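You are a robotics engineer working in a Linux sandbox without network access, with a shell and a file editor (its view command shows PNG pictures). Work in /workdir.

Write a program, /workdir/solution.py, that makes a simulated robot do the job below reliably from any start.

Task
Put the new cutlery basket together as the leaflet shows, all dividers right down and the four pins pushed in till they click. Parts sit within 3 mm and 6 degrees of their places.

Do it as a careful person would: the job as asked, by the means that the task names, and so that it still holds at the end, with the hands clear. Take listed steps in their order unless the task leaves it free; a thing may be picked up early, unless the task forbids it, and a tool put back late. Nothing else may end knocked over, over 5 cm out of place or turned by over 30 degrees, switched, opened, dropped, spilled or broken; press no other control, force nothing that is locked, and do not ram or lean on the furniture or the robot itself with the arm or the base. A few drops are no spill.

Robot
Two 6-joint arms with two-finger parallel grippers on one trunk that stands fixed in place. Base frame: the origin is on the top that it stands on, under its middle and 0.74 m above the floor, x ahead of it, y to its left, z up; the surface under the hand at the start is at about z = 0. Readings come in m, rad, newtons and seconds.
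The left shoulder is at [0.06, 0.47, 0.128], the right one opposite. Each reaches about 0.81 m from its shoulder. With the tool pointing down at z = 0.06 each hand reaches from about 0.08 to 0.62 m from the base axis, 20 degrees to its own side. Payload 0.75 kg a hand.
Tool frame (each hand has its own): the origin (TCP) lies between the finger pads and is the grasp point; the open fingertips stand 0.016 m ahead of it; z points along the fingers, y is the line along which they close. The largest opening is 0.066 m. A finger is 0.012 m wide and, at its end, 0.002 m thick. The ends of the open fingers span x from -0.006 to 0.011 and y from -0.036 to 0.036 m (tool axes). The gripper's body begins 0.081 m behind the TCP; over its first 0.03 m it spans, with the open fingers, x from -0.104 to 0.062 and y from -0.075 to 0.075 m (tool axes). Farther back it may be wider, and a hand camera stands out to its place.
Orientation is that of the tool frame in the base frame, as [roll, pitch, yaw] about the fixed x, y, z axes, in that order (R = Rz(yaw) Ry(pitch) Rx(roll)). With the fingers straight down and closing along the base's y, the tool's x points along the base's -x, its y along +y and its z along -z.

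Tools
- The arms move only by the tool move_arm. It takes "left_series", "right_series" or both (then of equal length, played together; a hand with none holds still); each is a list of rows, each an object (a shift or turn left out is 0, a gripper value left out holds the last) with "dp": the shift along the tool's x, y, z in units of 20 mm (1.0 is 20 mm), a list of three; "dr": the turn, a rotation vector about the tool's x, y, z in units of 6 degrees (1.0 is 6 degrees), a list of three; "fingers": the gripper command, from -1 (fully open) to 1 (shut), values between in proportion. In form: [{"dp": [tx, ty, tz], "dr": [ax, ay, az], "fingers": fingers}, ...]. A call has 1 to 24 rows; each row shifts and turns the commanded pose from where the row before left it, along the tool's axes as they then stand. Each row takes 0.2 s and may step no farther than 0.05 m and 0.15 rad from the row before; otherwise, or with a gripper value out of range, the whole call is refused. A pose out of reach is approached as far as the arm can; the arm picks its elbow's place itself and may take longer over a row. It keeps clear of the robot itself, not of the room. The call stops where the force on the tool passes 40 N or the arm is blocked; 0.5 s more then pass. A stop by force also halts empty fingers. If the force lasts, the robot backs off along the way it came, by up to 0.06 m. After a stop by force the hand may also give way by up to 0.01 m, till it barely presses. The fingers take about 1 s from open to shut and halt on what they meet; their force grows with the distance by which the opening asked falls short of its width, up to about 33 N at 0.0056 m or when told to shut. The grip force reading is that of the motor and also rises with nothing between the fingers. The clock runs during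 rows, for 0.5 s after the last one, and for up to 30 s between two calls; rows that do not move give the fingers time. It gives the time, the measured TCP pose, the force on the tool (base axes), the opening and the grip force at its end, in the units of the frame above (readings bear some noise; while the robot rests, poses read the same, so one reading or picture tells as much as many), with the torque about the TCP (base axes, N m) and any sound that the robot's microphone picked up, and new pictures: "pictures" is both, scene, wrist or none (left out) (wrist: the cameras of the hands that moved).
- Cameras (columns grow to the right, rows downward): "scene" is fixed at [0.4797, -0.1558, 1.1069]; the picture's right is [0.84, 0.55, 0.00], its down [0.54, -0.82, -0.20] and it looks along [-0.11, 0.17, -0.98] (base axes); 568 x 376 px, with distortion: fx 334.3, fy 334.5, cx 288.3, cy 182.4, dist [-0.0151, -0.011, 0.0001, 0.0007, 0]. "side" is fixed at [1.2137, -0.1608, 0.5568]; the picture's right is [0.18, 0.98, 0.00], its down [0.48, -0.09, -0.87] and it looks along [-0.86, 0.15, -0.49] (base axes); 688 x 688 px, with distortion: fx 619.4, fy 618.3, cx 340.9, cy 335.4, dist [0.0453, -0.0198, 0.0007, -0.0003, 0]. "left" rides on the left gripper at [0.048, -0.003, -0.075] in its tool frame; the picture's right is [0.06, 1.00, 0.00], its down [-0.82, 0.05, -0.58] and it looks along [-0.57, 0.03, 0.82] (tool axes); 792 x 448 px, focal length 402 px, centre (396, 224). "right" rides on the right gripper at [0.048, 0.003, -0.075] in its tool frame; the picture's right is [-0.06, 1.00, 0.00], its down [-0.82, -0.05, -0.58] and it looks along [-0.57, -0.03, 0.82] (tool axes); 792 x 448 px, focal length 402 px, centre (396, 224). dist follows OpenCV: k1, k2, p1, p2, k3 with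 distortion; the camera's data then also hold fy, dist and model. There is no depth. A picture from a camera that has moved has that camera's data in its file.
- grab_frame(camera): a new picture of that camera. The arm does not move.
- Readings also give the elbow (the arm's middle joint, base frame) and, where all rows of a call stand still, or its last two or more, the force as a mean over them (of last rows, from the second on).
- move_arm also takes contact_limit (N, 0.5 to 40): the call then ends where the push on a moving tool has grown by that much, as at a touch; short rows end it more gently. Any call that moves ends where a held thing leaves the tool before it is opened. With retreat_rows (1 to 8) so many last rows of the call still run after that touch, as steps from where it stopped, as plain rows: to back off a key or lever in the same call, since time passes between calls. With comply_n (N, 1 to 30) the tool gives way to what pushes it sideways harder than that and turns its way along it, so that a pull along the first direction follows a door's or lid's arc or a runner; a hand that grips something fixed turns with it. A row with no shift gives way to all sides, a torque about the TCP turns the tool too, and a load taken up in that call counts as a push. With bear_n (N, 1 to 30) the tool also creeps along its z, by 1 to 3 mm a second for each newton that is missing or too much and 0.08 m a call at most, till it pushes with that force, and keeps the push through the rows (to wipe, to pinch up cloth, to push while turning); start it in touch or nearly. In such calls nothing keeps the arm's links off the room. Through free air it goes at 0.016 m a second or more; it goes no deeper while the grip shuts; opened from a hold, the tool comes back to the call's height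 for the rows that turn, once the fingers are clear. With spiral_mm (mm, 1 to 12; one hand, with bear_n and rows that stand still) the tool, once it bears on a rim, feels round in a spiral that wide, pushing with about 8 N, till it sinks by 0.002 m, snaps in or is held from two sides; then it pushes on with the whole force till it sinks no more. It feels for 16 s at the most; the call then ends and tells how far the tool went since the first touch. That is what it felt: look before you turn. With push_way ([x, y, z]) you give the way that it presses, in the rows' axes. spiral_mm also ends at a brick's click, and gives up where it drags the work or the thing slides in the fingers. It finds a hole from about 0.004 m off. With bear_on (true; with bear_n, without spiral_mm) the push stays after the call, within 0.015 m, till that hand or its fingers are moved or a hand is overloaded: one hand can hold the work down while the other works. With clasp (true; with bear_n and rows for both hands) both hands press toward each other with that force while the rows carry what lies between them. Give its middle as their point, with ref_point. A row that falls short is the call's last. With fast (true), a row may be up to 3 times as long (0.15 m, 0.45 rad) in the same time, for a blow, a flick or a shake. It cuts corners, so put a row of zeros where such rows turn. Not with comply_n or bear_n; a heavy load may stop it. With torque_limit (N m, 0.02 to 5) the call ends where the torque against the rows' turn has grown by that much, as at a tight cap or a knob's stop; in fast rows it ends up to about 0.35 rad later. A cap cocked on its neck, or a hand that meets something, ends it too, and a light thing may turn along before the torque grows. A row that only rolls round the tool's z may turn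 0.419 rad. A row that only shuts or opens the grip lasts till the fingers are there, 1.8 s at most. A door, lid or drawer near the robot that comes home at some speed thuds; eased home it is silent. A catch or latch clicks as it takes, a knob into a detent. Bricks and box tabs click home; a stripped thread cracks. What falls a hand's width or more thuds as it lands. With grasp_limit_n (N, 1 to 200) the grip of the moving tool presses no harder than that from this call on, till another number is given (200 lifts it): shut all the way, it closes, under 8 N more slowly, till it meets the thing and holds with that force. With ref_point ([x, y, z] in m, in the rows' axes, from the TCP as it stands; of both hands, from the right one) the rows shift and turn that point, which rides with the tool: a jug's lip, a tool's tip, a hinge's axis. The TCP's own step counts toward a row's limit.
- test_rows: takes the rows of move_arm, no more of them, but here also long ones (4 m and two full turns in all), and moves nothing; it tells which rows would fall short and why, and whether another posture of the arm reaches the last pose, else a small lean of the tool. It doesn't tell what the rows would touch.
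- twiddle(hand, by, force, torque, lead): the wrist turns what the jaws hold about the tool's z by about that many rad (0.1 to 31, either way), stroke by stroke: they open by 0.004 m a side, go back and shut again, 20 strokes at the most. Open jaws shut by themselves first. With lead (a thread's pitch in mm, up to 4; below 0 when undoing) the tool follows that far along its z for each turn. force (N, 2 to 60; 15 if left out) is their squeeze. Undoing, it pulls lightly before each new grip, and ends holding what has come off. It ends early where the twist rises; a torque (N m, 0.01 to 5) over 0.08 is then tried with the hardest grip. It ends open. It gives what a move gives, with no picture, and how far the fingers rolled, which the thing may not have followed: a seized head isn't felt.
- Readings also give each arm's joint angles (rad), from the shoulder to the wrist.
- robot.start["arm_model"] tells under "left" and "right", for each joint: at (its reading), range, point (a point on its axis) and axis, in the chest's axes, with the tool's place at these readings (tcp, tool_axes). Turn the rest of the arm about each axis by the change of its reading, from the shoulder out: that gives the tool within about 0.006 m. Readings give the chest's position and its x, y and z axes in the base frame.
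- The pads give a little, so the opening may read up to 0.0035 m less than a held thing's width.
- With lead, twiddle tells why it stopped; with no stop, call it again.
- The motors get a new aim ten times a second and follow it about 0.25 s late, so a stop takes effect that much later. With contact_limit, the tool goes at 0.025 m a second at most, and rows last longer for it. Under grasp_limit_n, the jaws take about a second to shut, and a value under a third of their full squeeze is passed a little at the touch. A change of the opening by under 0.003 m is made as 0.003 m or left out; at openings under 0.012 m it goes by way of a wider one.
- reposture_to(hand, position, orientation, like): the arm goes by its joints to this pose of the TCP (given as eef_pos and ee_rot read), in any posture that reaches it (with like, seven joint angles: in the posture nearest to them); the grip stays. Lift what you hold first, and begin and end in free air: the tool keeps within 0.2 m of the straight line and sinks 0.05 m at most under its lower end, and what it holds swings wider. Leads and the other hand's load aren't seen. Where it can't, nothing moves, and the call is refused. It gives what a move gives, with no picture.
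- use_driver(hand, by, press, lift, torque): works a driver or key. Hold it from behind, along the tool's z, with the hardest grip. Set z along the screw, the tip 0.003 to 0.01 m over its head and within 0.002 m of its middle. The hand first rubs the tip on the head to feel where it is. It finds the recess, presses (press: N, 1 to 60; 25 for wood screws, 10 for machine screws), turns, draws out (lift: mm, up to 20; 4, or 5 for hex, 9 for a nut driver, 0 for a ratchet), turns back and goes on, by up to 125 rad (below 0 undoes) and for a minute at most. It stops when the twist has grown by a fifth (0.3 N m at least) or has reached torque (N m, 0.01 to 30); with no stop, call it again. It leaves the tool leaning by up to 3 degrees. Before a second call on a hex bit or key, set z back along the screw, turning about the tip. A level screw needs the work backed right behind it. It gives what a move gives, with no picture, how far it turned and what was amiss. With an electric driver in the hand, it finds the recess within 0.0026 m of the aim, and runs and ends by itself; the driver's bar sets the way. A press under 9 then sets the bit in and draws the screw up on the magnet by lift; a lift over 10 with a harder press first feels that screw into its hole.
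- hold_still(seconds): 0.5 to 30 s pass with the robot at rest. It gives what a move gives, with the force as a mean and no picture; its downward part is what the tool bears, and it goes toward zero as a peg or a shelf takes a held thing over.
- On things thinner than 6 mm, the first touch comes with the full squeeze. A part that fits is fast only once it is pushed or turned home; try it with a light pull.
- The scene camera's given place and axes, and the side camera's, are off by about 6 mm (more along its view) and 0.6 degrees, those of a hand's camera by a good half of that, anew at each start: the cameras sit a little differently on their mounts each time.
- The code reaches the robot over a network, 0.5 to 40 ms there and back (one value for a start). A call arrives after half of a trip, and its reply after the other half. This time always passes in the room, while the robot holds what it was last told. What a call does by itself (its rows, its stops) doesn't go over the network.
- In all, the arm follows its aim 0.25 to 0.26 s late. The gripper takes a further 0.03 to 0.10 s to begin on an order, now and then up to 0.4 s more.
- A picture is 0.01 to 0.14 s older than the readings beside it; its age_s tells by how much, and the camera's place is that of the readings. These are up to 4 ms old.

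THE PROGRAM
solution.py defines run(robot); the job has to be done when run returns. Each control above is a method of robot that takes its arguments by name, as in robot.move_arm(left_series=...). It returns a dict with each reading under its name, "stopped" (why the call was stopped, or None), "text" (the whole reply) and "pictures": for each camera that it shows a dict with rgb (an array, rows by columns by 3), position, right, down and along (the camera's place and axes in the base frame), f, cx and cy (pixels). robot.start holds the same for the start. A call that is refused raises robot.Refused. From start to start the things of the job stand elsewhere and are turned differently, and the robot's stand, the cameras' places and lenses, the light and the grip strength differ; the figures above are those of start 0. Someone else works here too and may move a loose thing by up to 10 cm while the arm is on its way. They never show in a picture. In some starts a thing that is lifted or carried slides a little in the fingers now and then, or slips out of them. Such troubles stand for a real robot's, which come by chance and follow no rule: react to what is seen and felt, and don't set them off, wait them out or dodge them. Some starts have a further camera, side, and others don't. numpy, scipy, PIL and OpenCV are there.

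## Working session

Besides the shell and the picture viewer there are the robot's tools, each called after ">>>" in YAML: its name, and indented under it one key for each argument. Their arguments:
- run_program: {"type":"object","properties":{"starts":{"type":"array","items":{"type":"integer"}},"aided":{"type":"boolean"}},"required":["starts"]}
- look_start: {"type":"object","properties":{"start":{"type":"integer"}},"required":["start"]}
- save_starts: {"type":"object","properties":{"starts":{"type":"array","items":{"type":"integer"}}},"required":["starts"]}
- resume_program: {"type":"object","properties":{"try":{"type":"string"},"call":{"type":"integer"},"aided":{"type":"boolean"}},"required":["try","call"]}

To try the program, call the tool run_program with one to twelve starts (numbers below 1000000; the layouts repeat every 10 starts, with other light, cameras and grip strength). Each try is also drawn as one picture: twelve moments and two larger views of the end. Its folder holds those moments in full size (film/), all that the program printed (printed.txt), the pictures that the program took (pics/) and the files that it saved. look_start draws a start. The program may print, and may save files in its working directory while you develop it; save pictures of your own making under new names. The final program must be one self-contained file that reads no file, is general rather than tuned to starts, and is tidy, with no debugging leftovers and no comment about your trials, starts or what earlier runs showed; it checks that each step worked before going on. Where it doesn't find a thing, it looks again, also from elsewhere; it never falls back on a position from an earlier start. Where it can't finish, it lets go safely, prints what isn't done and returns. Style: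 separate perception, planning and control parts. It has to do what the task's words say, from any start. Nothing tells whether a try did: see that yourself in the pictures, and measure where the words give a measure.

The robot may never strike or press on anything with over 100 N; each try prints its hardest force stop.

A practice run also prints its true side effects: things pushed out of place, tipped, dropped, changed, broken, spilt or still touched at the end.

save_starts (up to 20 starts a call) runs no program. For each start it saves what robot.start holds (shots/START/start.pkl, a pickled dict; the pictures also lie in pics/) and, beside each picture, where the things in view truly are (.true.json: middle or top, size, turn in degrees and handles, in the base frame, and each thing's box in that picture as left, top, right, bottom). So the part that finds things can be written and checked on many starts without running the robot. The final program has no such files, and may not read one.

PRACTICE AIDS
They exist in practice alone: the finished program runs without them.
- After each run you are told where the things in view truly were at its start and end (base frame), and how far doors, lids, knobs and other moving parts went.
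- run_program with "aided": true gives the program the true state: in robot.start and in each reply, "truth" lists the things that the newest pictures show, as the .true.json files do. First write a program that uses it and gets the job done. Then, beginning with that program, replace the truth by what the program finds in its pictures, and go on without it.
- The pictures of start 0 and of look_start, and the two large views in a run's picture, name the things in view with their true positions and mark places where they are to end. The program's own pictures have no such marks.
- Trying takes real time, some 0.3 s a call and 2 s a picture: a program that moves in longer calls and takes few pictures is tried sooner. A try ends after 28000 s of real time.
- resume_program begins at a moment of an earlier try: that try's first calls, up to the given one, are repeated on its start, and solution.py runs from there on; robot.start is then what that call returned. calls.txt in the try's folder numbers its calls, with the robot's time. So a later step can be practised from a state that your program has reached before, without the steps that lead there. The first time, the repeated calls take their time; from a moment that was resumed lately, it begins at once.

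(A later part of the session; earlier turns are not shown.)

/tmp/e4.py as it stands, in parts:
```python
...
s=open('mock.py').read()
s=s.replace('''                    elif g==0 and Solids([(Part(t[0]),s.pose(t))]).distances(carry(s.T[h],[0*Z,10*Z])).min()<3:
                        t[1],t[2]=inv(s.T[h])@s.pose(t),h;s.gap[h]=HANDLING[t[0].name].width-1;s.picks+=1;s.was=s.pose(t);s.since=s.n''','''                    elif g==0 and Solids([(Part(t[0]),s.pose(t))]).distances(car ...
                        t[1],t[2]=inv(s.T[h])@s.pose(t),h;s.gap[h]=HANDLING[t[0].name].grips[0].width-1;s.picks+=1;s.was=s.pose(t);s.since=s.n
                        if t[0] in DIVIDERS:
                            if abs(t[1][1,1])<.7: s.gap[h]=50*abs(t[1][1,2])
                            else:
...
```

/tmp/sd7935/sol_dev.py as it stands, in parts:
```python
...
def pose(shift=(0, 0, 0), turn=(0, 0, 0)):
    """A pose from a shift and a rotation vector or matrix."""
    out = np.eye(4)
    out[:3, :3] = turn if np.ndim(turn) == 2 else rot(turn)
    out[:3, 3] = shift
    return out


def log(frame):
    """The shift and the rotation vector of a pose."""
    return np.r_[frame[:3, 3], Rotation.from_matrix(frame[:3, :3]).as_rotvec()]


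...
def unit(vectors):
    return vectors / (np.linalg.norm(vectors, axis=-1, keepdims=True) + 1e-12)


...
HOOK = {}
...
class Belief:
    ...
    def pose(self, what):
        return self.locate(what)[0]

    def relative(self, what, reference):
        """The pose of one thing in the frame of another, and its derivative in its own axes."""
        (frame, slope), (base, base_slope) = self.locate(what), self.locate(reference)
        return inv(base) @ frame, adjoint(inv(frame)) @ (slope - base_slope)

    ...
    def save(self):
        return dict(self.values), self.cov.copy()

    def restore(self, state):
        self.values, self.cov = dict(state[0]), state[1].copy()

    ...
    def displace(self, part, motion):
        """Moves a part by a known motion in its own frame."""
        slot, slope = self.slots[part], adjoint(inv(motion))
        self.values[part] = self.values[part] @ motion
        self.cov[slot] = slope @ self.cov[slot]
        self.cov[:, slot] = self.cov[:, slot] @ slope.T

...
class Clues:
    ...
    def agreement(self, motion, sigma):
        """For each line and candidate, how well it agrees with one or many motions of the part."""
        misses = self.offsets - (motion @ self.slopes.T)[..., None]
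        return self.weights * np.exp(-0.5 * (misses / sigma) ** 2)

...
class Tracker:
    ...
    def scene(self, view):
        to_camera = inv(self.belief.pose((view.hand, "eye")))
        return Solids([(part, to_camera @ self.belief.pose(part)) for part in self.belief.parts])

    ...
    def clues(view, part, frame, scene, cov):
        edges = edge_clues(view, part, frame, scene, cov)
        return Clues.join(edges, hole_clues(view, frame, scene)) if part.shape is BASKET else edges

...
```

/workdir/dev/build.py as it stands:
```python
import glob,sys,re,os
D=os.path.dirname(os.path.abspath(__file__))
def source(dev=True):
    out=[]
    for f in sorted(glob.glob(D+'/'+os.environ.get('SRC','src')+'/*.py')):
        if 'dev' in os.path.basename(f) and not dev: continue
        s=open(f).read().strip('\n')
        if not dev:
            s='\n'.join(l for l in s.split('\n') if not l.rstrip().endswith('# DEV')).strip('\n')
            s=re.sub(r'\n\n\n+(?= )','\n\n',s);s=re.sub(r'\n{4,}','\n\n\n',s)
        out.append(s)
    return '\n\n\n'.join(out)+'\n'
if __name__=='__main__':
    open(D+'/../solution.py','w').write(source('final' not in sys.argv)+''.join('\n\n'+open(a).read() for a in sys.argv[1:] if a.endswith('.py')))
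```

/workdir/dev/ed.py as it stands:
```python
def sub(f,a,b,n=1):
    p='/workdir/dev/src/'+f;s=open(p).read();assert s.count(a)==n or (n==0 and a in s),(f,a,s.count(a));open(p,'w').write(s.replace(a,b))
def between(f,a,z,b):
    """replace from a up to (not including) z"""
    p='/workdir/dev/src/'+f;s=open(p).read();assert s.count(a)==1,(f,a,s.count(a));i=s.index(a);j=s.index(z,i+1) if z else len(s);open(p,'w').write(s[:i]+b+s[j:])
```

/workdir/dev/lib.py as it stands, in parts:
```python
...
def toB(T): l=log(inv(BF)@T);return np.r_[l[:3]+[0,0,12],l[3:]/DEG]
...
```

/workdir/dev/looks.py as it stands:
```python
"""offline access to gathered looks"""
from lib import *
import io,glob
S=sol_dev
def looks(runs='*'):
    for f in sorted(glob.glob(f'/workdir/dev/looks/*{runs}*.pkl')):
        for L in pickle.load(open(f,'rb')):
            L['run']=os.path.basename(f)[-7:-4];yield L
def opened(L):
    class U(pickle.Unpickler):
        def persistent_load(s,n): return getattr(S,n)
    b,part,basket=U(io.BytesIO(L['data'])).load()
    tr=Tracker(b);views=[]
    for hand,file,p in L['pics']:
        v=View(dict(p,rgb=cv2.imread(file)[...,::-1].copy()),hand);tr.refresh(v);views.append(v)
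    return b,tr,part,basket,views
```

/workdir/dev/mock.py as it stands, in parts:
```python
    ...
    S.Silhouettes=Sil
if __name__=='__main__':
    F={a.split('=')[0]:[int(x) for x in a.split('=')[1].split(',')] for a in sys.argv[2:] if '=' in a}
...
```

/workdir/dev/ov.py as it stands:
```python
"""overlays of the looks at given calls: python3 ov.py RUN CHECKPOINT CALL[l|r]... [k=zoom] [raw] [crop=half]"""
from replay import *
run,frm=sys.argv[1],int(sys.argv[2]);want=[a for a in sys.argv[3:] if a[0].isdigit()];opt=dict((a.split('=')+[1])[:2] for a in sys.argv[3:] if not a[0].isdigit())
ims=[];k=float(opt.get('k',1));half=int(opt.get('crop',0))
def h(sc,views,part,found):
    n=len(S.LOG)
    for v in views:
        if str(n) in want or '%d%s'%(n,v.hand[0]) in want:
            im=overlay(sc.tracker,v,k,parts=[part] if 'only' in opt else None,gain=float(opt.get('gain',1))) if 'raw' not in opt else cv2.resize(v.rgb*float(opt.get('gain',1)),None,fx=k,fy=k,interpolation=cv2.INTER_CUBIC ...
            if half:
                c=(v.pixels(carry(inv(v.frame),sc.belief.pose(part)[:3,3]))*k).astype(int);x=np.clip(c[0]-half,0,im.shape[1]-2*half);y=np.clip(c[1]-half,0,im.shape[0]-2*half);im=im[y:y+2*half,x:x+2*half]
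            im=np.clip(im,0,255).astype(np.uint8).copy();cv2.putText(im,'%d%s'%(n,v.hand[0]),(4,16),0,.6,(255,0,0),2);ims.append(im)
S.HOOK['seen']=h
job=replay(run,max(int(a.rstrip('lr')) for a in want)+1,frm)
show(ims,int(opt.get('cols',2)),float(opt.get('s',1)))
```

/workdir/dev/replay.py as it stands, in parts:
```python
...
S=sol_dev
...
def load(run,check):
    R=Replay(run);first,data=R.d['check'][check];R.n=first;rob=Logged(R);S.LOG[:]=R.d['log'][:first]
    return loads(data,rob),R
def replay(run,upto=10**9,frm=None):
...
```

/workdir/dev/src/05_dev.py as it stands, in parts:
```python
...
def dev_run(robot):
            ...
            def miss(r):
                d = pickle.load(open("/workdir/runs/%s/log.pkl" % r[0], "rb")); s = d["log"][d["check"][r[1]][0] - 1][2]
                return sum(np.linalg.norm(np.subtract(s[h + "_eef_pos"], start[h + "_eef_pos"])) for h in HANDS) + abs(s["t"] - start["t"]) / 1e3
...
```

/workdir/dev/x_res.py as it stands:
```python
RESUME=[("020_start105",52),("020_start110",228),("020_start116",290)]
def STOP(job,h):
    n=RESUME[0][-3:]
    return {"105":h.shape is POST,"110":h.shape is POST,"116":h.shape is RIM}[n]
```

>>> resume_program:
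  try: "020_start105"
  call: 52

```text
start 105: the program ran to its end; ended at 128 s after 0 calls; force stops 0; side effects: none; picture: runs/022_start105/film.png
truly, at the start (base frame, m): long divider middle [0.506, -0.159, 0.037], turned -135.0 degrees; long divider middle [0.535, -0.189, 0.037], turned -135.0 degrees; long divider middle [0.565, -0.219, 0.037], turned -135.0 degrees; short divider middle [0.595, -0.248, 0.037], turned -135.0 degrees; short divider middle [0.624, -0.278, 0.037], turned -135.0 degrees; short divider middle [0.654, -0.308, 0.037], turned -135.0 degrees; basket rim middle [0.161, 0.186, 0.022], turned -135.0 degrees; corner post middle [0.221, 0.193, 0.037], turned 135.0 degrees; corner post middle [0.154, 0.126, 0.037], turned 135.0 degrees; corner post middle [0.167, 0.246, 0.037], turned 135.0 degrees; corner post middle [0.1, 0.179, 0.037], turned 135.0 degrees; locking pin middle [0.53, 0.007, 0.056], turned 135.0 degrees; locking pin middle [0.488, 0.049, 0.056], turned 135.0 degrees; locking pin middle [0.445, 0.092, 0.056], turned 135.0 degrees; locking pin middle [0.403, 0.134, 0.056], turned 135.0 degrees; basket bottom middle [0.35, -0.046, 0.042], turned 135.0 degrees
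truly, at the end (base frame, m): long divider middle [0.506, -0.159, 0.037], turned -135.0 degrees; long divider middle [0.535, -0.189, 0.037], turned -135.0 degrees; long divider middle [0.565, -0.219, 0.037], turned -135.0 degrees; short divider middle [0.595, -0.248, 0.037], turned -135.0 degrees; short divider middle [0.624, -0.278, 0.037], turned -135.0 degrees; short divider middle [0.654, -0.308, 0.037], turned -135.0 degrees; basket rim middle [0.161, 0.186, 0.022], turned -135.0 degrees; corner post middle [0.221, 0.193, 0.037], turned 135.0 degrees; corner post middle [0.154, 0.126, 0.037], turned 135.0 degrees; corner post middle [0.167, 0.246, 0.037], turned 135.0 degrees; corner post middle [0.1, 0.179, 0.037], turned 135.0 degrees; locking pin middle [0.53, 0.007, 0.056], turned 135.0 degrees; locking pin middle [0.488, 0.049, 0.056], turned 135.0 degrees; locking pin middle [0.445, 0.092, 0.056], turned 135.0 degrees; locking pin middle [0.403, 0.134, 0.056], turned 135.0 degrees; cutlery basket leaflet middle [0.217, -0.274, 0.133], turned 135.0 degrees
E, key=miss)
                          ~~~^^^^^^^^^^^^^^^^^^
  File "solution.py", line 147, in miss
    return sum(np.linalg.norm(np.subtract(s[h + "_eef_pos"], start[h + "_eef_pos"])) for h in HANDS) + abs(s["t"] - start["t"]) / 1e3
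           ~~~^^^^^^^^^^^^^^^^^^^^^^^^^^^^^^^^^^^^^^^^^^^^^^^^^^^^^^^^^^^^^^^^^^^^^^^^^^^^^^^^^^^^^^
  File "solution.py", line 147, in <genexpr>
    return sum(np.linalg.norm(np.subtract(s[h + "_eef_pos"], start[h + "_eef_pos"])) for h in HANDS) + abs(s["t"] - start["t"]) / 1e3
                                          ~^^^^^^^^^^^^^^^^
KeyError: 'left_eef_pos'
 
0 calls 0 pictures 90 s
```

>>> resume_program:
  try: "020_start116"
  call: 290

```text
start 116: the program ran to its end; ended at 427 s after 0 calls; force stops 0; side effects: none; picture: runs/023_start116/film.png
truly, at the start (base frame, m): long divider middle [0.506, -0.159, 0.037], turned -135.0 degrees; long divider middle [0.535, -0.189, 0.037], turned -135.0 degrees; long divider middle [0.565, -0.219, 0.037], turned -135.0 degrees; short divider middle [0.595, -0.248, 0.037], turned -135.0 degrees; short divider middle [0.624, -0.278, 0.037], turned -135.0 degrees; short divider middle [0.654, -0.308, 0.037], turned -135.0 degrees; basket rim middle [0.161, 0.186, 0.022], turned -135.0 degrees; corner post middle [0.221, 0.193, 0.037], turned 135.0 degrees; corner post middle [0.373, 0.194, 0.037], turned 21.0 degrees; corner post middle [0.167, 0.246, 0.037], turned 135.0 degrees; corner post middle [0.1, 0.179, 0.037], turned 135.0 degrees; locking pin middle [0.53, 0.007, 0.056], turned 135.0 degrees; locking pin middle [0.488, 0.049, 0.056], turned 135.0 degrees; locking pin middle [0.445, 0.092, 0.056], turned 135.0 degrees; locking pin middle [0.403, 0.134, 0.056], turned 135.0 degrees; basket bottom middle [0.35, -0.046, 0.042], turned 135.0 degrees
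truly, at the end (base frame, m): long divider middle [0.386, -0.009, 0.042], turned -45.0 degrees; long divider middle [0.35, -0.046, 0.042], turned -45.0 degrees; long divider middle [0.314, -0.082, 0.042], turned -45.0 degrees; short divider middle [0.303, 0.002, 0.042], turned -135.0 degrees; short divider middle [0.35, -0.045, 0.042], turned -135.0 degrees; short divider middle [0.397, -0.092, 0.042], turned -135.0 degrees; basket rim middle [0.161, 0.186, 0.022], turned -135.0 degrees; corner post middle [0.221, 0.193, 0.037], turned 135.0 degrees; corner post middle [0.373, 0.194, 0.037], turned 21.0 degrees; corner post middle [0.167, 0.246, 0.037], turned 135.0 degrees; corner post middle [0.1, 0.179, 0.037], turned 135.0 degrees; locking pin middle [0.53, 0.007, 0.056], turned 135.0 degrees; locking pin middle [0.488, 0.049, 0.056], turned 135.0 degrees; locking pin middle [0.446, 0.092, 0.056], turned 135.0 degrees; locking pin middle [0.403, 0.134, 0.056], turned 135.0 degrees; basket bottom middle [0.35, -0.046, 0.042], turned 135.0 degrees
E, key=miss)
                          ~~~^^^^^^^^^^^^^^^^^^
  File "solution.py", line 147, in miss
    return sum(np.linalg.norm(np.subtract(s[h + "_eef_pos"], start[h + "_eef_pos"])) for h in HANDS) + abs(s["t"] - start["t"]) / 1e3
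           ~~~^^^^^^^^^^^^^^^^^^^^^^^^^^^^^^^^^^^^^^^^^^^^^^^^^^^^^^^^^^^^^^^^^^^^^^^^^^^^^^^^^^^^^^
  File "solution.py", line 147, in <genexpr>
    return sum(np.linalg.norm(np.subtract(s[h + "_eef_pos"], start[h + "_eef_pos"])) for h in HANDS) + abs(s["t"] - start["t"]) / 1e3
                                          ~^^^^^^^^^^^^^^^^
KeyError: 'left_eef_pos'
 
0 calls 0 pictures 582 s
```

```bash
cd /workdir/dev; python3 - <<'E'
import pickle
for r,c in (("020_start105",52),("020_start110",228),("020_start116",290)):
    d=pickle.load(open(f'/workdir/runs/{r}/log.pkl','rb'));n,k,s=d['log'][d['check'][c][0]-1];print(r,n,s.get('t'),list(s)[:6])
for r in ("021_start110","022_start105","023_start116"):
    d=pickle.load(open(f'/workdir/runs/{r}/log.pkl','rb'));print(r,d['start'].get('t'),len(d['start']))
E
```

```text
020_start105 grab_frame None ['stopped', 'text', 'taken', 'pictures']
020_start110 move_arm 343.9 ['stopped', 'text', 't', 'left_eef_pos', 'left_ee_rot', 'left_force']
020_start116 grab_frame None ['stopped', 'text', 'taken', 'pictures']
021_start110 343.9 26
022_start105 127.7 24
023_start116 426.9 24
```

```bash
cd /workdir/dev; python3 - <<'E'
from ed import *
sub('05_dev.py','''; s = d["log"][d["check"][r[1]][0] - 1][2]''','''; s = [e[2] for e in d["log"][:d["check"][r[1]][0]] if "t" in e[2]][-1]''')
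E
cd ..; python3 dev/build.py dev/x_res.py; cat > /tmp/t.py <<'E'
import pickle,numpy as np
H=("left","right")
for run in ("021_start110","022_start105","023_start116"):
    start=pickle.load(open(f'/workdir/runs/{run}/log.pkl','rb'))['start'];o=[]
    for r in (("020_start105",52),("020_start110",228),("020_start116",290)):
        d=pickle.load(open("/workdir/runs/%s/log.pkl"%r[0],"rb"));s=[e[2] for e in d["log"][:d["check"][r[1]][0]] if "t" in e[2]][-1]
        o.append(round(sum(np.linalg.norm(np.subtract(s[h+"_eef_pos"],start[h+"_eef_pos"])) for h in H)+abs(s["t"]-start["t"])/1e3,3))
    print(run,o)
E
python3 /tmp/t.py | sed 's/np.float64//g'
```

```text
021_start110 [(0.741), (0.0), (0.93)]
022_start105 [(0.0), (0.741), (0.818)]
023_start116 [(0.818), (0.93), (0.0)]
```

>>> resume_program:
  try: "020_start110"
  call: 228

```text
start 110: the program ran to its end; ended at 549 s after 115 calls; force stops 0; side effects: basket post1 is still touched; picture: runs/024_start110/film.png
truly, at the start (base frame, m): long divider middle [0.506, -0.159, 0.037], turned -135.0 degrees; long divider middle [0.535, -0.189, 0.037], turned -135.0 degrees; long divider middle [0.565, -0.219, 0.037], turned -135.0 degrees; short divider middle [0.595, -0.248, 0.037], turned -135.0 degrees; short divider middle [0.624, -0.278, 0.037], turned -135.0 degrees; short divider middle [0.654, -0.308, 0.037], turned -135.0 degrees; basket rim middle [0.161, 0.186, 0.022], turned -135.0 degrees; corner post middle [0.221, 0.193, 0.037], turned 135.0 degrees; corner post middle [0.154, 0.126, 0.037], turned 135.0 degrees; corner post middle [0.167, 0.246, 0.037], turned 135.0 degrees; corner post middle [0.1, 0.179, 0.037], turned 135.0 degrees; locking pin middle [0.53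, 0.007, 0.056], turned 135.0 degrees; locking pin middle [0.488, 0.049, 0.056], turned 135.0 degrees; locking pin middle [0.445, 0.092, 0.056], turned 135.0 degrees; locking pin middle [0.403, 0.134, 0.056], turned 135.0 degrees; basket bottom middle [0.35, -0.046, 0.042], turned 135.0 degrees
truly, at the end (base frame, m): long divider middle [0.387, -0.01, 0.042], turned -45.0 degrees; long divider middle [0.35, -0.046, 0.042], turned -45.0 degrees; long divider middle [0.314, -0.083, 0.042], turned -45.0 degrees; short divider middle [0.304, 0.001, 0.042], turned -135.0 degrees; short divider middle [0.398, -0.092, 0.042], turned -135.0 degrees; short divider middle [0.351, -0.046, 0.042], turned -135.0 degrees; basket rim middle [0.161, 0.186, 0.022], turned -135.0 degrees; corner post middle [0.221, 0.193, 0.037], turned 135.0 degrees; corner post middle [0.154, 0.126, 0.097], turned 135.0 degrees; corner post middle [0.167, 0.246, 0.037], turned 135.0 degrees; corner post middle [0.1, 0.179, 0.037], turned 135.0 degrees; locking pin middle [0.53, 0.007, 0.056], turned 135.0 degrees; locking pin middle [0.488, 0.049, 0.056], turned 135.0 degrees; locking pin middle [0.446, 0.092, 0.056], turned 135.0 degrees; locking pin middle [0.403, 0.134, 0.056], turned 135.0 degrees; basket bottom middle [0.35, -0.046, 0.042], turned 135.0 degrees
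Trouble: no arm can bring a short divider to its place.
115 stop 
115 calls 33 pictures 286 s
```

>>> resume_program:
  try: "020_start105"
  call: 52

```text
start 105: the program ran to its end; ended at 845 s after 229 calls; force stops 0; side effects: none; picture: runs/025_start105/film.png
truly, at the start (base frame, m): long divider middle [0.506, -0.159, 0.037], turned -135.0 degrees; long divider middle [0.535, -0.189, 0.037], turned -135.0 degrees; long divider middle [0.565, -0.219, 0.037], turned -135.0 degrees; short divider middle [0.595, -0.248, 0.037], turned -135.0 degrees; short divider middle [0.624, -0.278, 0.037], turned -135.0 degrees; short divider middle [0.654, -0.308, 0.037], turned -135.0 degrees; basket rim middle [0.161, 0.186, 0.022], turned -135.0 degrees; corner post middle [0.221, 0.193, 0.037], turned 135.0 degrees; corner post middle [0.154, 0.126, 0.037], turned 135.0 degrees; corner post middle [0.167, 0.246, 0.037], turned 135.0 degrees; corner post middle [0.1, 0.179, 0.037], turned 135.0 degrees; locking pin middle [0.53, 0.007, 0.056], turned 135.0 degrees; locking pin middle [0.488, 0.049, 0.056], turned 135.0 degrees; locking pin middle [0.445, 0.092, 0.056], turned 135.0 degrees; locking pin middle [0.403, 0.134, 0.056], turned 135.0 degrees; basket bottom middle [0.35, -0.046, 0.042], turned 135.0 degrees
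truly, at the end (base frame, m): long divider middle [0.334, -0.086, 0.073], turned 144.0 degrees; long divider middle [0.535, -0.189, 0.037], turned -135.0 degrees; long divider middle [0.565, -0.219, 0.037], turned -135.0 degrees; short divider middle [0.595, -0.248, 0.037], turned -135.0 degrees; short divider middle [0.624, -0.278, 0.037], turned -135.0 degrees; short divider middle [0.654, -0.308, 0.037], turned -135.0 degrees; basket rim middle [0.161, 0.186, 0.022], turned -135.0 degrees; corner post middle [0.221, 0.193, 0.037], turned 135.0 degrees; corner post middle [0.154, 0.126, 0.037], turned 135.0 degrees; corner post middle [0.167, 0.246, 0.037], turned 135.0 degrees; corner post middle [0.1, 0.179, 0.037], turned 135.0 degrees; locking pin middle [0.53, 0.007, 0.056], turned 135.0 degrees; locking pin middle [0.488, 0.049, 0.056], turned 135.0 degrees; locking pin middle [0.446, 0.092, 0.056], turned 135.0 degrees; locking pin middle [0.403, 0.134, 0.056], turned 135.0 degrees; cutlery basket leaflet middle [0.217, -0.274, 0.133], turned 135.0 degrees
Trouble: a long divider is not where it was.
Trouble: there is no clear way for the right arm.
Trouble: there is no clear way for the right arm.
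Trouble: there is no clear way for the right arm.
Trouble: there is no clear way for the right arm.
Trouble: there is no clear way for the right arm.
Trouble: there is no clear way for the right arm.
Trouble: there is no clear way for the right arm.
Trouble: there is no clear way for the right arm.
Trouble: there is no clear way for the right arm.
Not in place: 3 x long divider, 3 x short divider, 4 x post, 1 x rim, 4 x pin.
225   move left 24 (358,-372,358|-21) 
229 calls 55 pictures 1330 s
```

>>> resume_program:
  try: "020_start116"
  call: 290

```text
start 116: the program ran to its end; ended at 659 s after 182 calls; force stops 0; side effects: basket rim is still touched; picture: runs/026_start116/film.png
truly, at the start (base frame, m): long divider middle [0.506, -0.159, 0.037], turned -135.0 degrees; long divider middle [0.535, -0.189, 0.037], turned -135.0 degrees; long divider middle [0.565, -0.219, 0.037], turned -135.0 degrees; short divider middle [0.595, -0.248, 0.037], turned -135.0 degrees; short divider middle [0.624, -0.278, 0.037], turned -135.0 degrees; short divider middle [0.654, -0.308, 0.037], turned -135.0 degrees; basket rim middle [0.161, 0.186, 0.022], turned -135.0 degrees; corner post middle [0.221, 0.193, 0.037], turned 135.0 degrees; corner post middle [0.373, 0.194, 0.037], turned 21.0 degrees; corner post middle [0.167, 0.246, 0.037], turned 135.0 degrees; corner post middle [0.1, 0.179, 0.037], turned 135.0 degrees; locking pin middle [0.53, 0.007, 0.056], turned 135.0 degrees; locking pin middle [0.488, 0.049, 0.056], turned 135.0 degrees; locking pin middle [0.445, 0.092, 0.056], turned 135.0 degrees; locking pin middle [0.403, 0.134, 0.056], turned 135.0 degrees; basket bottom middle [0.35, -0.046, 0.042], turned 135.0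 degrees
truly, at the end (base frame, m): long divider middle [0.386, -0.009, 0.042], turned -45.0 degrees; long divider middle [0.35, -0.045, 0.042], turned -45.0 degrees; long divider middle [0.314, -0.082, 0.042], turned -45.0 degrees; short divider middle [0.303, 0.002, 0.042], turned -135.0 degrees; short divider middle [0.35, -0.045, 0.042], turned -135.0 degrees; short divider middle [0.397, -0.092, 0.042], turned -135.0 degrees; basket rim middle [0.161, 0.187, 0.081], turned -135.0 degrees; corner post middle [0.519, -0.066, 0.087], turned 14.0 degrees; corner post middle [0.18, -0.025, 0.087], turned -8.0 degrees; corner post middle [0.329, 0.124, 0.087], turned 149.0 degrees; corner post middle [0.371, -0.215, 0.087], turned -38.0 degrees; locking pin middle [0.53, 0.007, 0.056], turned 135.0 degrees; locking pin middle [0.488, 0.049, 0.056], turned 135.0 degrees; locking pin middle [0.446, 0.092, 0.056], turned 135.0 degrees; locking pin middle [0.403, 0.134, 0.056], turned 135.0 degrees; basket bottom middle [0.35, -0.045, 0.042], turned 135.0 degrees
182 stop 
182 calls 53 pictures 328 s
```

```bash
cd /workdir; grep -v "settle\|CHECK\|  move\|watch" runs/025_start105/notes.txt | cut -c1-165 | head -n 62
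```

```text
0 long divider right (-194,-34,37|-90) -> [0. 0.] tilt 0 False
3    see r lo [0.86] ba8 lo8 lo8 sh7 pi9
6    see r lo [0.82] lo8 lo8
7   gripped 2.8 [-0.1  0.4  1.3  0.1  0.2 -0. ]
13    seek long divider [ 0.2 -0.5  0.3 -0.1  0.3  0.4] [9.3 6.3] [9.2]
13    see lr lo [0.92] ba89 lo7 lo9 sh6 sh8 pi9 pi9 pi9 ri9 sh0
13    off [-0.9  1.2 75.   0.7  0.5  0.1] 1.1 hold [ 0.8  0.6 -0.7 -0.  -0.2  0.5]
19    seek long divider [ 1.1 -1.7  1.2 -1.1 -0.4 -0.7] [9.1 6.8] [8.7]
19    see lr lo [0.91, 0.68] ba89 lo7 lo9 sh6 sh8 pi9 pi9 pi9 ri9 sh0
19    off [-1.   0.4 60.3 -0.8 -0.4 -0.3] 0.3 hold [ 0.8  0.1 -1.1  0.1 -0.   0.1]
28    entered -5.7
30    seek long divider [ 0.5 -1.1  0.8 -0.1 -0.1 -0.1] [8.8 6.6] [9.3]
30    see lr lo [0.93] ba89 lo8 lo9 sh6 sh8 pi9 pi9 pi9 ri9 sh0
30    off [ 0.5 -0.2 49.6  0.2 -0.6 -0.1] 1.1 hold [ 1.5  1.1 -0.4  0.  -0.  -0.1]
31    lowered 39.0 [1.9, 1.8, 3.3]
32    lowered 28.5 [1.9, 2.3, 3.8]
33    lowered 17.4 [1.1, 1.2, 2.9]
34    lowered 6.6 [1.3, 1.0, 4.7]
35    lowered 0.9 [1.4, 2.9, 7.4]
36    lowered 0.9 [2.7, 3.2, 7.6]
41    see lr lo [0.94, 0.91] ba89 lo8 lo9 sh6 sh8 pi9 pi9 pi9 po8 ri99 po7 sh0
41   seated [-1.4 -0.9  0.7 -1.6  0.   0. ]
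41 long divider left (-6,-5,43|-0) -> [  0.  -51.5] tilt 10 False
47    seek long divider [-6.5 -1.6 -4.3 -3.   6.2 -0.3] [6.7] [8.3]
47    see l lo [0.83] ba9 lo8 lo8 pi6
51    see l lo [0.75] ba9
56   gripped 3.2 [ 0.2 -1.1 -0.6  0.4 -1.5 -0.4]
62    see rl lo [0.86] ba8 lo8 lo8 sh9 pi9 pi5 pi93 po9 ri9 po8 sh3
62    off [-2.5  0.9 77.5 -0.3  2.2  0.1] 0.4 hold [-1.1 -0.2  5.1  0.6 -1.6 -0.2]
71    seek long divider [ 0.   0.2 -0.1  0.6 -0.  -0. ] [8.7 4.2] [8.8]
71    see rl lo [0.88] ba48 lo8 lo7 sh9 pi9 pi94 po9 ri8 po8 sh3
71    off [ 1.1 -1.4 61.6  0.  -0.9 -0.1] 0.4 hold [-1.3 -0.3  5.8  1.5 -1.5 -0.3]
78    entered 5.8
80    see rl lo [0.83] ba5 lo8 lo6 sh9 pi9 pi95 po9 ri8 po8 sh3
80    off [ 1.7  3.3 59.8 -0.8 -0.  -0. ] 0.4 hold [-1.5  0.1  4.7  0.5 -2.4 -0. ]
83    camera doubted left 0.48
83    refit basket [-0.1  3.3 -0.1 -0.5 -0.1  0. ]
83    seek long divider [-0.   0.  -0.   0.1 -0.1 -0.1] [8.4 6.9] [8.3 6.3]
83    see rl lo [0.84, 0.69] ba77 lo8 lo6 sh9 pi9 pi94 po7 ri9 po8 sh3
83    off [ 3.1  8.2 66.8 -1.7 -0.4  0. ] 0.3 hold [-1.3  0.9  4.1  0.4 -2.7  0.1]
90    seek long divider [-0.2 -0.2  0.1 -0.1 -0.2 -0.2] [8.5 6. ] [8.5 6.4]
90    see rl lo [0.85, 0.6] ba97 lo8 lo7 sh9 pi92 pi97 po8 ri8 po8 sh3
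90    off [ 0.7  1.2 61.2 -0.4 -0.9  0.2] 0.1 hold [-1.3  0.6  2.4  0.1 -2.8  0.1]
91    entered -13.7
93    seek long divider [ 0.   0.1 -0.   0.   0.   0. ] [8.9 6.8] [8.7 6.5]
93    see rl lo [0.89, 0.68] ba67 lo8 lo7 sh9 pi9 pi98 po8 ri9 po8 sh3
93    off [-0.3 -0.5 42.5 -0.2  0.5 -0.1] 0.1 hold [-1.3  0.5  2.9  0.3 -2.6  0. ]
94    lowered 32.4 [0.2, -1.0, 2.9]
95    lowered 18.9 [1.3, -1.8, 2.7]
96    lowered 5.7 [-1.8, 3.8, 1.8]
97    lowered 0.1 [2.5, -3.7, 9.7]
102    seek long divider [  0.6 -15.2  -7.5  15.   -2.3  -0.4] [0.5 2.1] [3.8]
102    see rl lo [0.05, 0.21] ba46 lo87 lo78 sh9 sh6 pi9 pi9 po9 ri9 po8 sh31
102   seated [ 1.2 -0.6  0.2 -0.1 -0.1 -0.1]
103    seek long divider [  2.3  -9.7 -26.7  -1.9  -0.9   0.3] [0.6] []
103    see r lo [0.06] ba4 lo8 lo7 sh9 pi9 pi9 po8 ri9 po8 sh3
105    seek long divider [-26.9  15.3  20.3  23.3  -6.8   8.2] [3.2] [2.9]
105    see l lo [0.32] ba6 lo7 lo8 sh6 pi9 pi8 po8 ri9
107    seek long divider [ 18.8 -18.2  -4.2  -0.6   1.5   1. ] [0.1] [0.3]
107    see r lo [0.01] ba5 lo8 pi9 pi9 pi9 pi9 ri8 po8
110    seek long divider [-21.9 -18.   -6.4  22.5  -1.9  -0. ] [1.3] [4.8]
110    see r lo [0.13] lo9 lo9 pi9 pi9 pi9 pi9 po8 po7 ri6 po7
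```

```bash
cd /workdir; grep -v "settle\|CHECK\|  move\|watch\|lowered" runs/024_start110/notes.txt | cut -c1-150 | head -n 26
```

```text
1  patch None (-365,-20,40|-135)
8    seek short divider [-0.7 -1.8 -1.7  1.7  1.2  4.1] [] [0.5 6.7]
8    seek short divider [  -0.5   -2.3   -1.6 -178.    -4.1    1.4] [] [0.6 6.1]
8  traced (-373,-25,37|-86) [-72.    0.9  69.4]
8 TROUBLE no arm can bring a short divider to its place 
18    see r sh [0.97] ba7 pi9 sh2
20    seek short divider [-9.9 12.3  0.4  1.   1.2 -1.5] [4.3] [4.2]
20    seek short divider [  -9.9   12.3    0.4 -179.     2.3    1.9] [4.3] [1.3]
20    see r sh [0.43] sh9
23    seek short divider [ -1.2  17.6  -2.8 -30.3  21.2  -4.4] [1.2] [8.7]
23    seek short divider [ -1.1  17.7  -2.7 147.1  -5.9 -28.1] [1.2] [8.5]
23    see r sh [0.87] ba9 lo9 lo9 lo0 sh8 sh8 po5
23 short divider right (-359,-24,48|-86) -> [0. 0.] tilt 12 (4, 64, array([-26.,   0.,  19.,   0., 160.,   0.]))
26    camera doubted right 0.46
26    seek short divider [ -2.6  -2.1  -6.1 -12.2 -21.1  -2.6] [0.9] [8.6]
26    seek short divider [-10.4  -0.5  -6.1 163.9  -2.6  33.6] [0.9] [7.7]
26    see r sh [0.86] sh8
26 short divider right (-360,-19,43|-90) -> [-66.5   0. ] tilt 15 (4, 26, array([-26.,   0.,  19.,   0., 165.,   0.]))
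29    seek short divider [-20.2   0.1   1.3  -0.2 -15.6   0.1] [9.2] [7.7]
29    seek short divider [-26.3   0.    0.2 178.9   0.4  18.7] [9.2] [7.5]
29    see r sh [0.92] sh8
34    see r sh [0.94] sh8
39    see r sh [0.92] sh7
40   gripped 3.1 [ 0.7  0.4  1.6 -0.2  0.2  0.2]
47    seek short divider [ 5.6 18.1 19.9 19.   1.2 -1. ] [8.8 8.3] [2.6 3.3]
47    seek short divider [   5.6   18.1   19.9 -161.     1.5    1.7] [8.8 8.3] [3.1]
```

```bash
cd /workdir/dev; export LOUD=; python3 - <<'E'
import pickle
for r in ('024_start110','025_start105'):
    d=pickle.load(open(f'/workdir/runs/{r}/log.pkl','rb'));print(r,{k:v[0] for k,v in d['check'].items()})
E
python3 ov.py 025_start105 109 80r 93r 93l 102r s=0.8 2>&1 | tail -n 2 | cut -c1-200
```

```text
024_start110 {228: 0, 236: 8, 244: 16, 254: 26, 270: 42, 295: 67, 307: 79, 333: 105, 343: 115}
025_start105 {52: 0, 60: 8, 93: 41, 109: 57, 154: 102, 168: 116, 212: 160, 231: 179, 241: 189, 245: 193, 248: 196, 251: 199, 254: 202, 257: 205, 260: 208, 263: 211}
```

View /tmp/m.png

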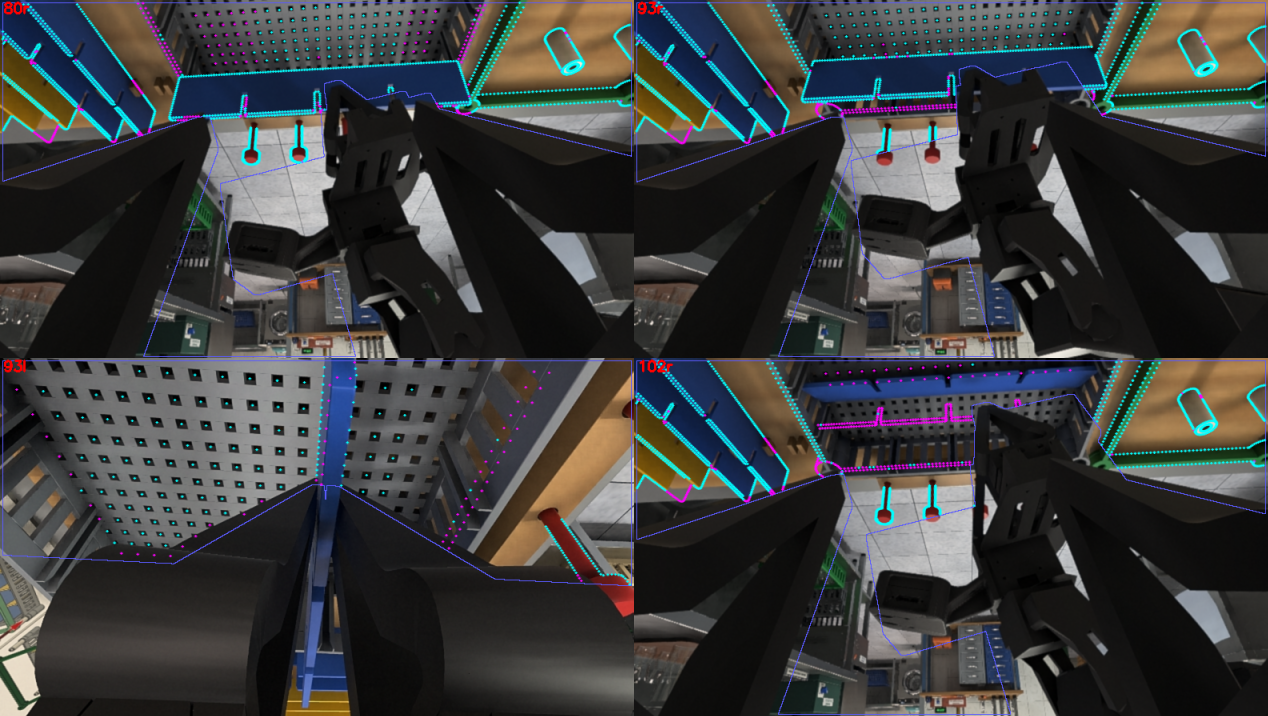

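```bash
cd /workdir/dev; cat > t_bask.py <<'E'
from replay import *
def parts(tr,v,basket):
    b=tr.belief;T=b.relative(basket,(v.hand,'eye'))[0];c=tr.clues(v,basket,T,tr.scene(v),np.zeros((6,6)))
    if len(c.slopes)<18: return None
    a=c.agreement(np.zeros(6),1.2).max(1);u=unit(c.slopes[:,:3])**2*c.is_edge[:,None]
    return a.mean(),(~c.is_edge).sum()//2,a[~c.is_edge].mean() if (~c.is_edge).any() else np.nan,u[:,0].sum(),u[:,0]@a/(u[:,0].sum()+1e-9),u[:,1].sum(),u[:,1]@a/(u[:,1].sum()+1e-9)
if __name__=='__main__':
    def h(sc,views,part,found):
        B=sc.planner.basket;s='%d %s'%(len(S.LOG),np.round(toB(sc.belief.pose(B))[[0,1,2,5]],1))
        for v in views:
            r=parts(sc.tracker,v,B)
            if r: s+=' | %s all %.2f holes %d:%.2f x %d:%.2f y %d:%.2f'%(v.hand[0],*r)
        print(s)
    S.HOOK['seen']=h
    replay(sys.argv[1],int(sys.argv[3]),int(sys.argv[2]))
E
LOUD= python3 t_bask.py 025_start105 52 104 2>&1 | cut -c1-150
```

```text
3 [-3.9 -4.1 12.1 -0.1] | r all 0.89 holes 29:1.00 x 50:0.87 y 10:0.70
6 [-3.9 -4.  12.1 -0.1]
13 [-4.  -4.4 12.  -0.1] | l all 0.88 holes 0:nan x 109:0.87 y 69:0.92 | r all 0.98 holes 91:0.99 x 0:0.00 y 42:0.96
19 [-4.  -4.4 12.  -0.1] | l all 0.81 holes 0:nan x 111:0.85 y 79:0.84 | r all 0.95 holes 84:0.99 x 0:0.00 y 34:0.82
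30 [-3.8 -4.6 12.  -0.1] | l all 0.80 holes 0:nan x 105:0.82 y 78:0.87 | r all 0.96 holes 82:0.98 x 0:0.00 y 23:0.85
41 [-4.3 -4.4 11.9 -0.1] | l all 0.80 holes 0:nan x 113:0.85 y 78:0.85 | r all 0.93 holes 178:0.96 x 32:0.91 y 46:0.79
47 [-3.9 -4.4 11.8 -0.1] | l all 0.93 holes 178:0.97 x 21:0.89 y 40:0.78
51 [-3.9 -4.4 11.7 -0.1] | l all 0.94 holes 93:0.95 x 0:0.88 y 0:0.00
62 [-4.  -4.3 11.7 -0.1] | r all 0.34 holes 119:0.40 x 63:0.16 y 0:0.00 | l all 0.88 holes 133:0.88 x 0:0.00 y 47:0.87
71 [-4.1 -4.5 11.7 -0.2] | r all 0.36 holes 125:0.42 x 52:0.14 y 1:0.25 | l all 0.88 holes 130:0.88 x 0:0.00 y 38:0.86
80 [-3.7  0.6 11.6 -0.1] | r all 0.55 holes 118:0.69 x 51:0.12 y 2:0.10 | l all 0.37 holes 129:0.41 x 0:0.00 y 34:0.15
83 [-4.2  5.3 13.  -0. ] | r all 0.53 holes 113:0.50 x 56:0.62 y 1:0.32 | l all 0.78 holes 130:0.90 x 0:0.00 y 39:0.26
90 [-3.9  4.  14.7 -0.2] | r all 0.97 holes 118:0.99 x 48:0.98 y 1:0.07 | l all 0.79 holes 129:0.90 x 0:0.00 y 36:0.24
93 [-4.5  4.1 14.7 -0.2] | r all 0.71 holes 97:0.97 x 68:0.71 y 39:0.07 | l all 0.78 holes 119:0.88 x 0:0.00 y 25:0.10
102 [-4.5  4.6 14.7 -0.2] | r all 0.41 holes 34:0.09 x 79:0.82 y 42:0.14 | l all 0.62 holes 151:0.72 x 15:0.72 y 73:0.20
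103 [-4.5  4.7 14.7 -0.2] | r all 0.41 holes 34:0.10 x 79:0.82 y 42:0.15
```

```bash
cd /workdir/dev; cat > t_bask2.py <<'E'
from looks import *
def parts(tr,v,T,basket):
    b=tr.belief;c=tr.clues(v,basket,T,tr.scene(v),np.zeros((6,6)))
    if len(c.slopes)<18: return None
    a=c.agreement(np.zeros(6),1.2).max(1);u=unit(c.slopes[:,:3])**2*c.is_edge[:,None]
    return a.mean(),(~c.is_edge).sum()//2,u[:,0].sum(),u[:,0]@a/(u[:,0].sum()+1e-9),u[:,1].sum(),u[:,1]@a/(u[:,1].sum()+1e-9)
rows=[]
for L in looks():
    if not L['pics'] or (L['run']=='110' and L['n']>290): continue
    b,tr,part,basket,views=opened(L)
    for v in views:
        r=parts(tr,v,b.relative(basket,(v.hand,'eye'))[0],basket)
        if r is None: continue
        al=[]
        for k,ax in enumerate((X,Y)):
            st=b.save();b.displace(basket,pose(11.87*ax*(1-2*(L['n']%2))));r2=parts(tr,v,b.relative(basket,(v.hand,'eye'))[0],basket);b.restore(st)
            al.append(r2[3+2*k] if r2 else np.nan)
        rows.append((int(L['run']),L['n'],*r,*al))
R=np.array(rows);np.save('/tmp/bask.npy',R)
for k in (0,1):
    for lo,hi in ((8,15),(15,30),(30,60),(60,999)):
        m=(R[:,4+2*k]>=lo)&(R[:,4+2*k]<hi)&(R[:,2]>.5)
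        print('xy'[k],lo,m.sum(),'true',np.percentile(R[m,5+2*k],[0,2,5,10,50]),'alias',np.nanpercentile(R[m,8+k],[50,90,98]))
print('all',np.percentile(R[:,2],[0,2,5,10,50]),len(R))
E
LOUD= python3 t_bask2.py
```

```text
x 8 33 true [0.18 0.23 0.28 0.31 0.62] alias [0.12 0.23 0.32]
x 15 106 true [0.29 0.3  0.36 0.68 0.91] alias [0.07 0.17 0.28]
x 30 81 true [0.57 0.66 0.67 0.69 0.86] alias [0.13 0.24 0.27]
x 60 167 true [0.51 0.54 0.62 0.7  0.82] alias [0.16 0.28 0.38]
y 8 21 true [0.42 0.44 0.48 0.52 0.75] alias [0.13 0.26 0.36]
y 15 80 true [0.36 0.38 0.43 0.47 0.72] alias [0.12 0.26 0.29]
y 30 136 true [0.55 0.57 0.6  0.63 0.81] alias [0.12 0.28 0.38]
y 60 190 true [0.61 0.64 0.67 0.69 0.83] alias [0.19 0.29 0.32]
all [0.25 0.6  0.63 0.66 0.86] 538
```

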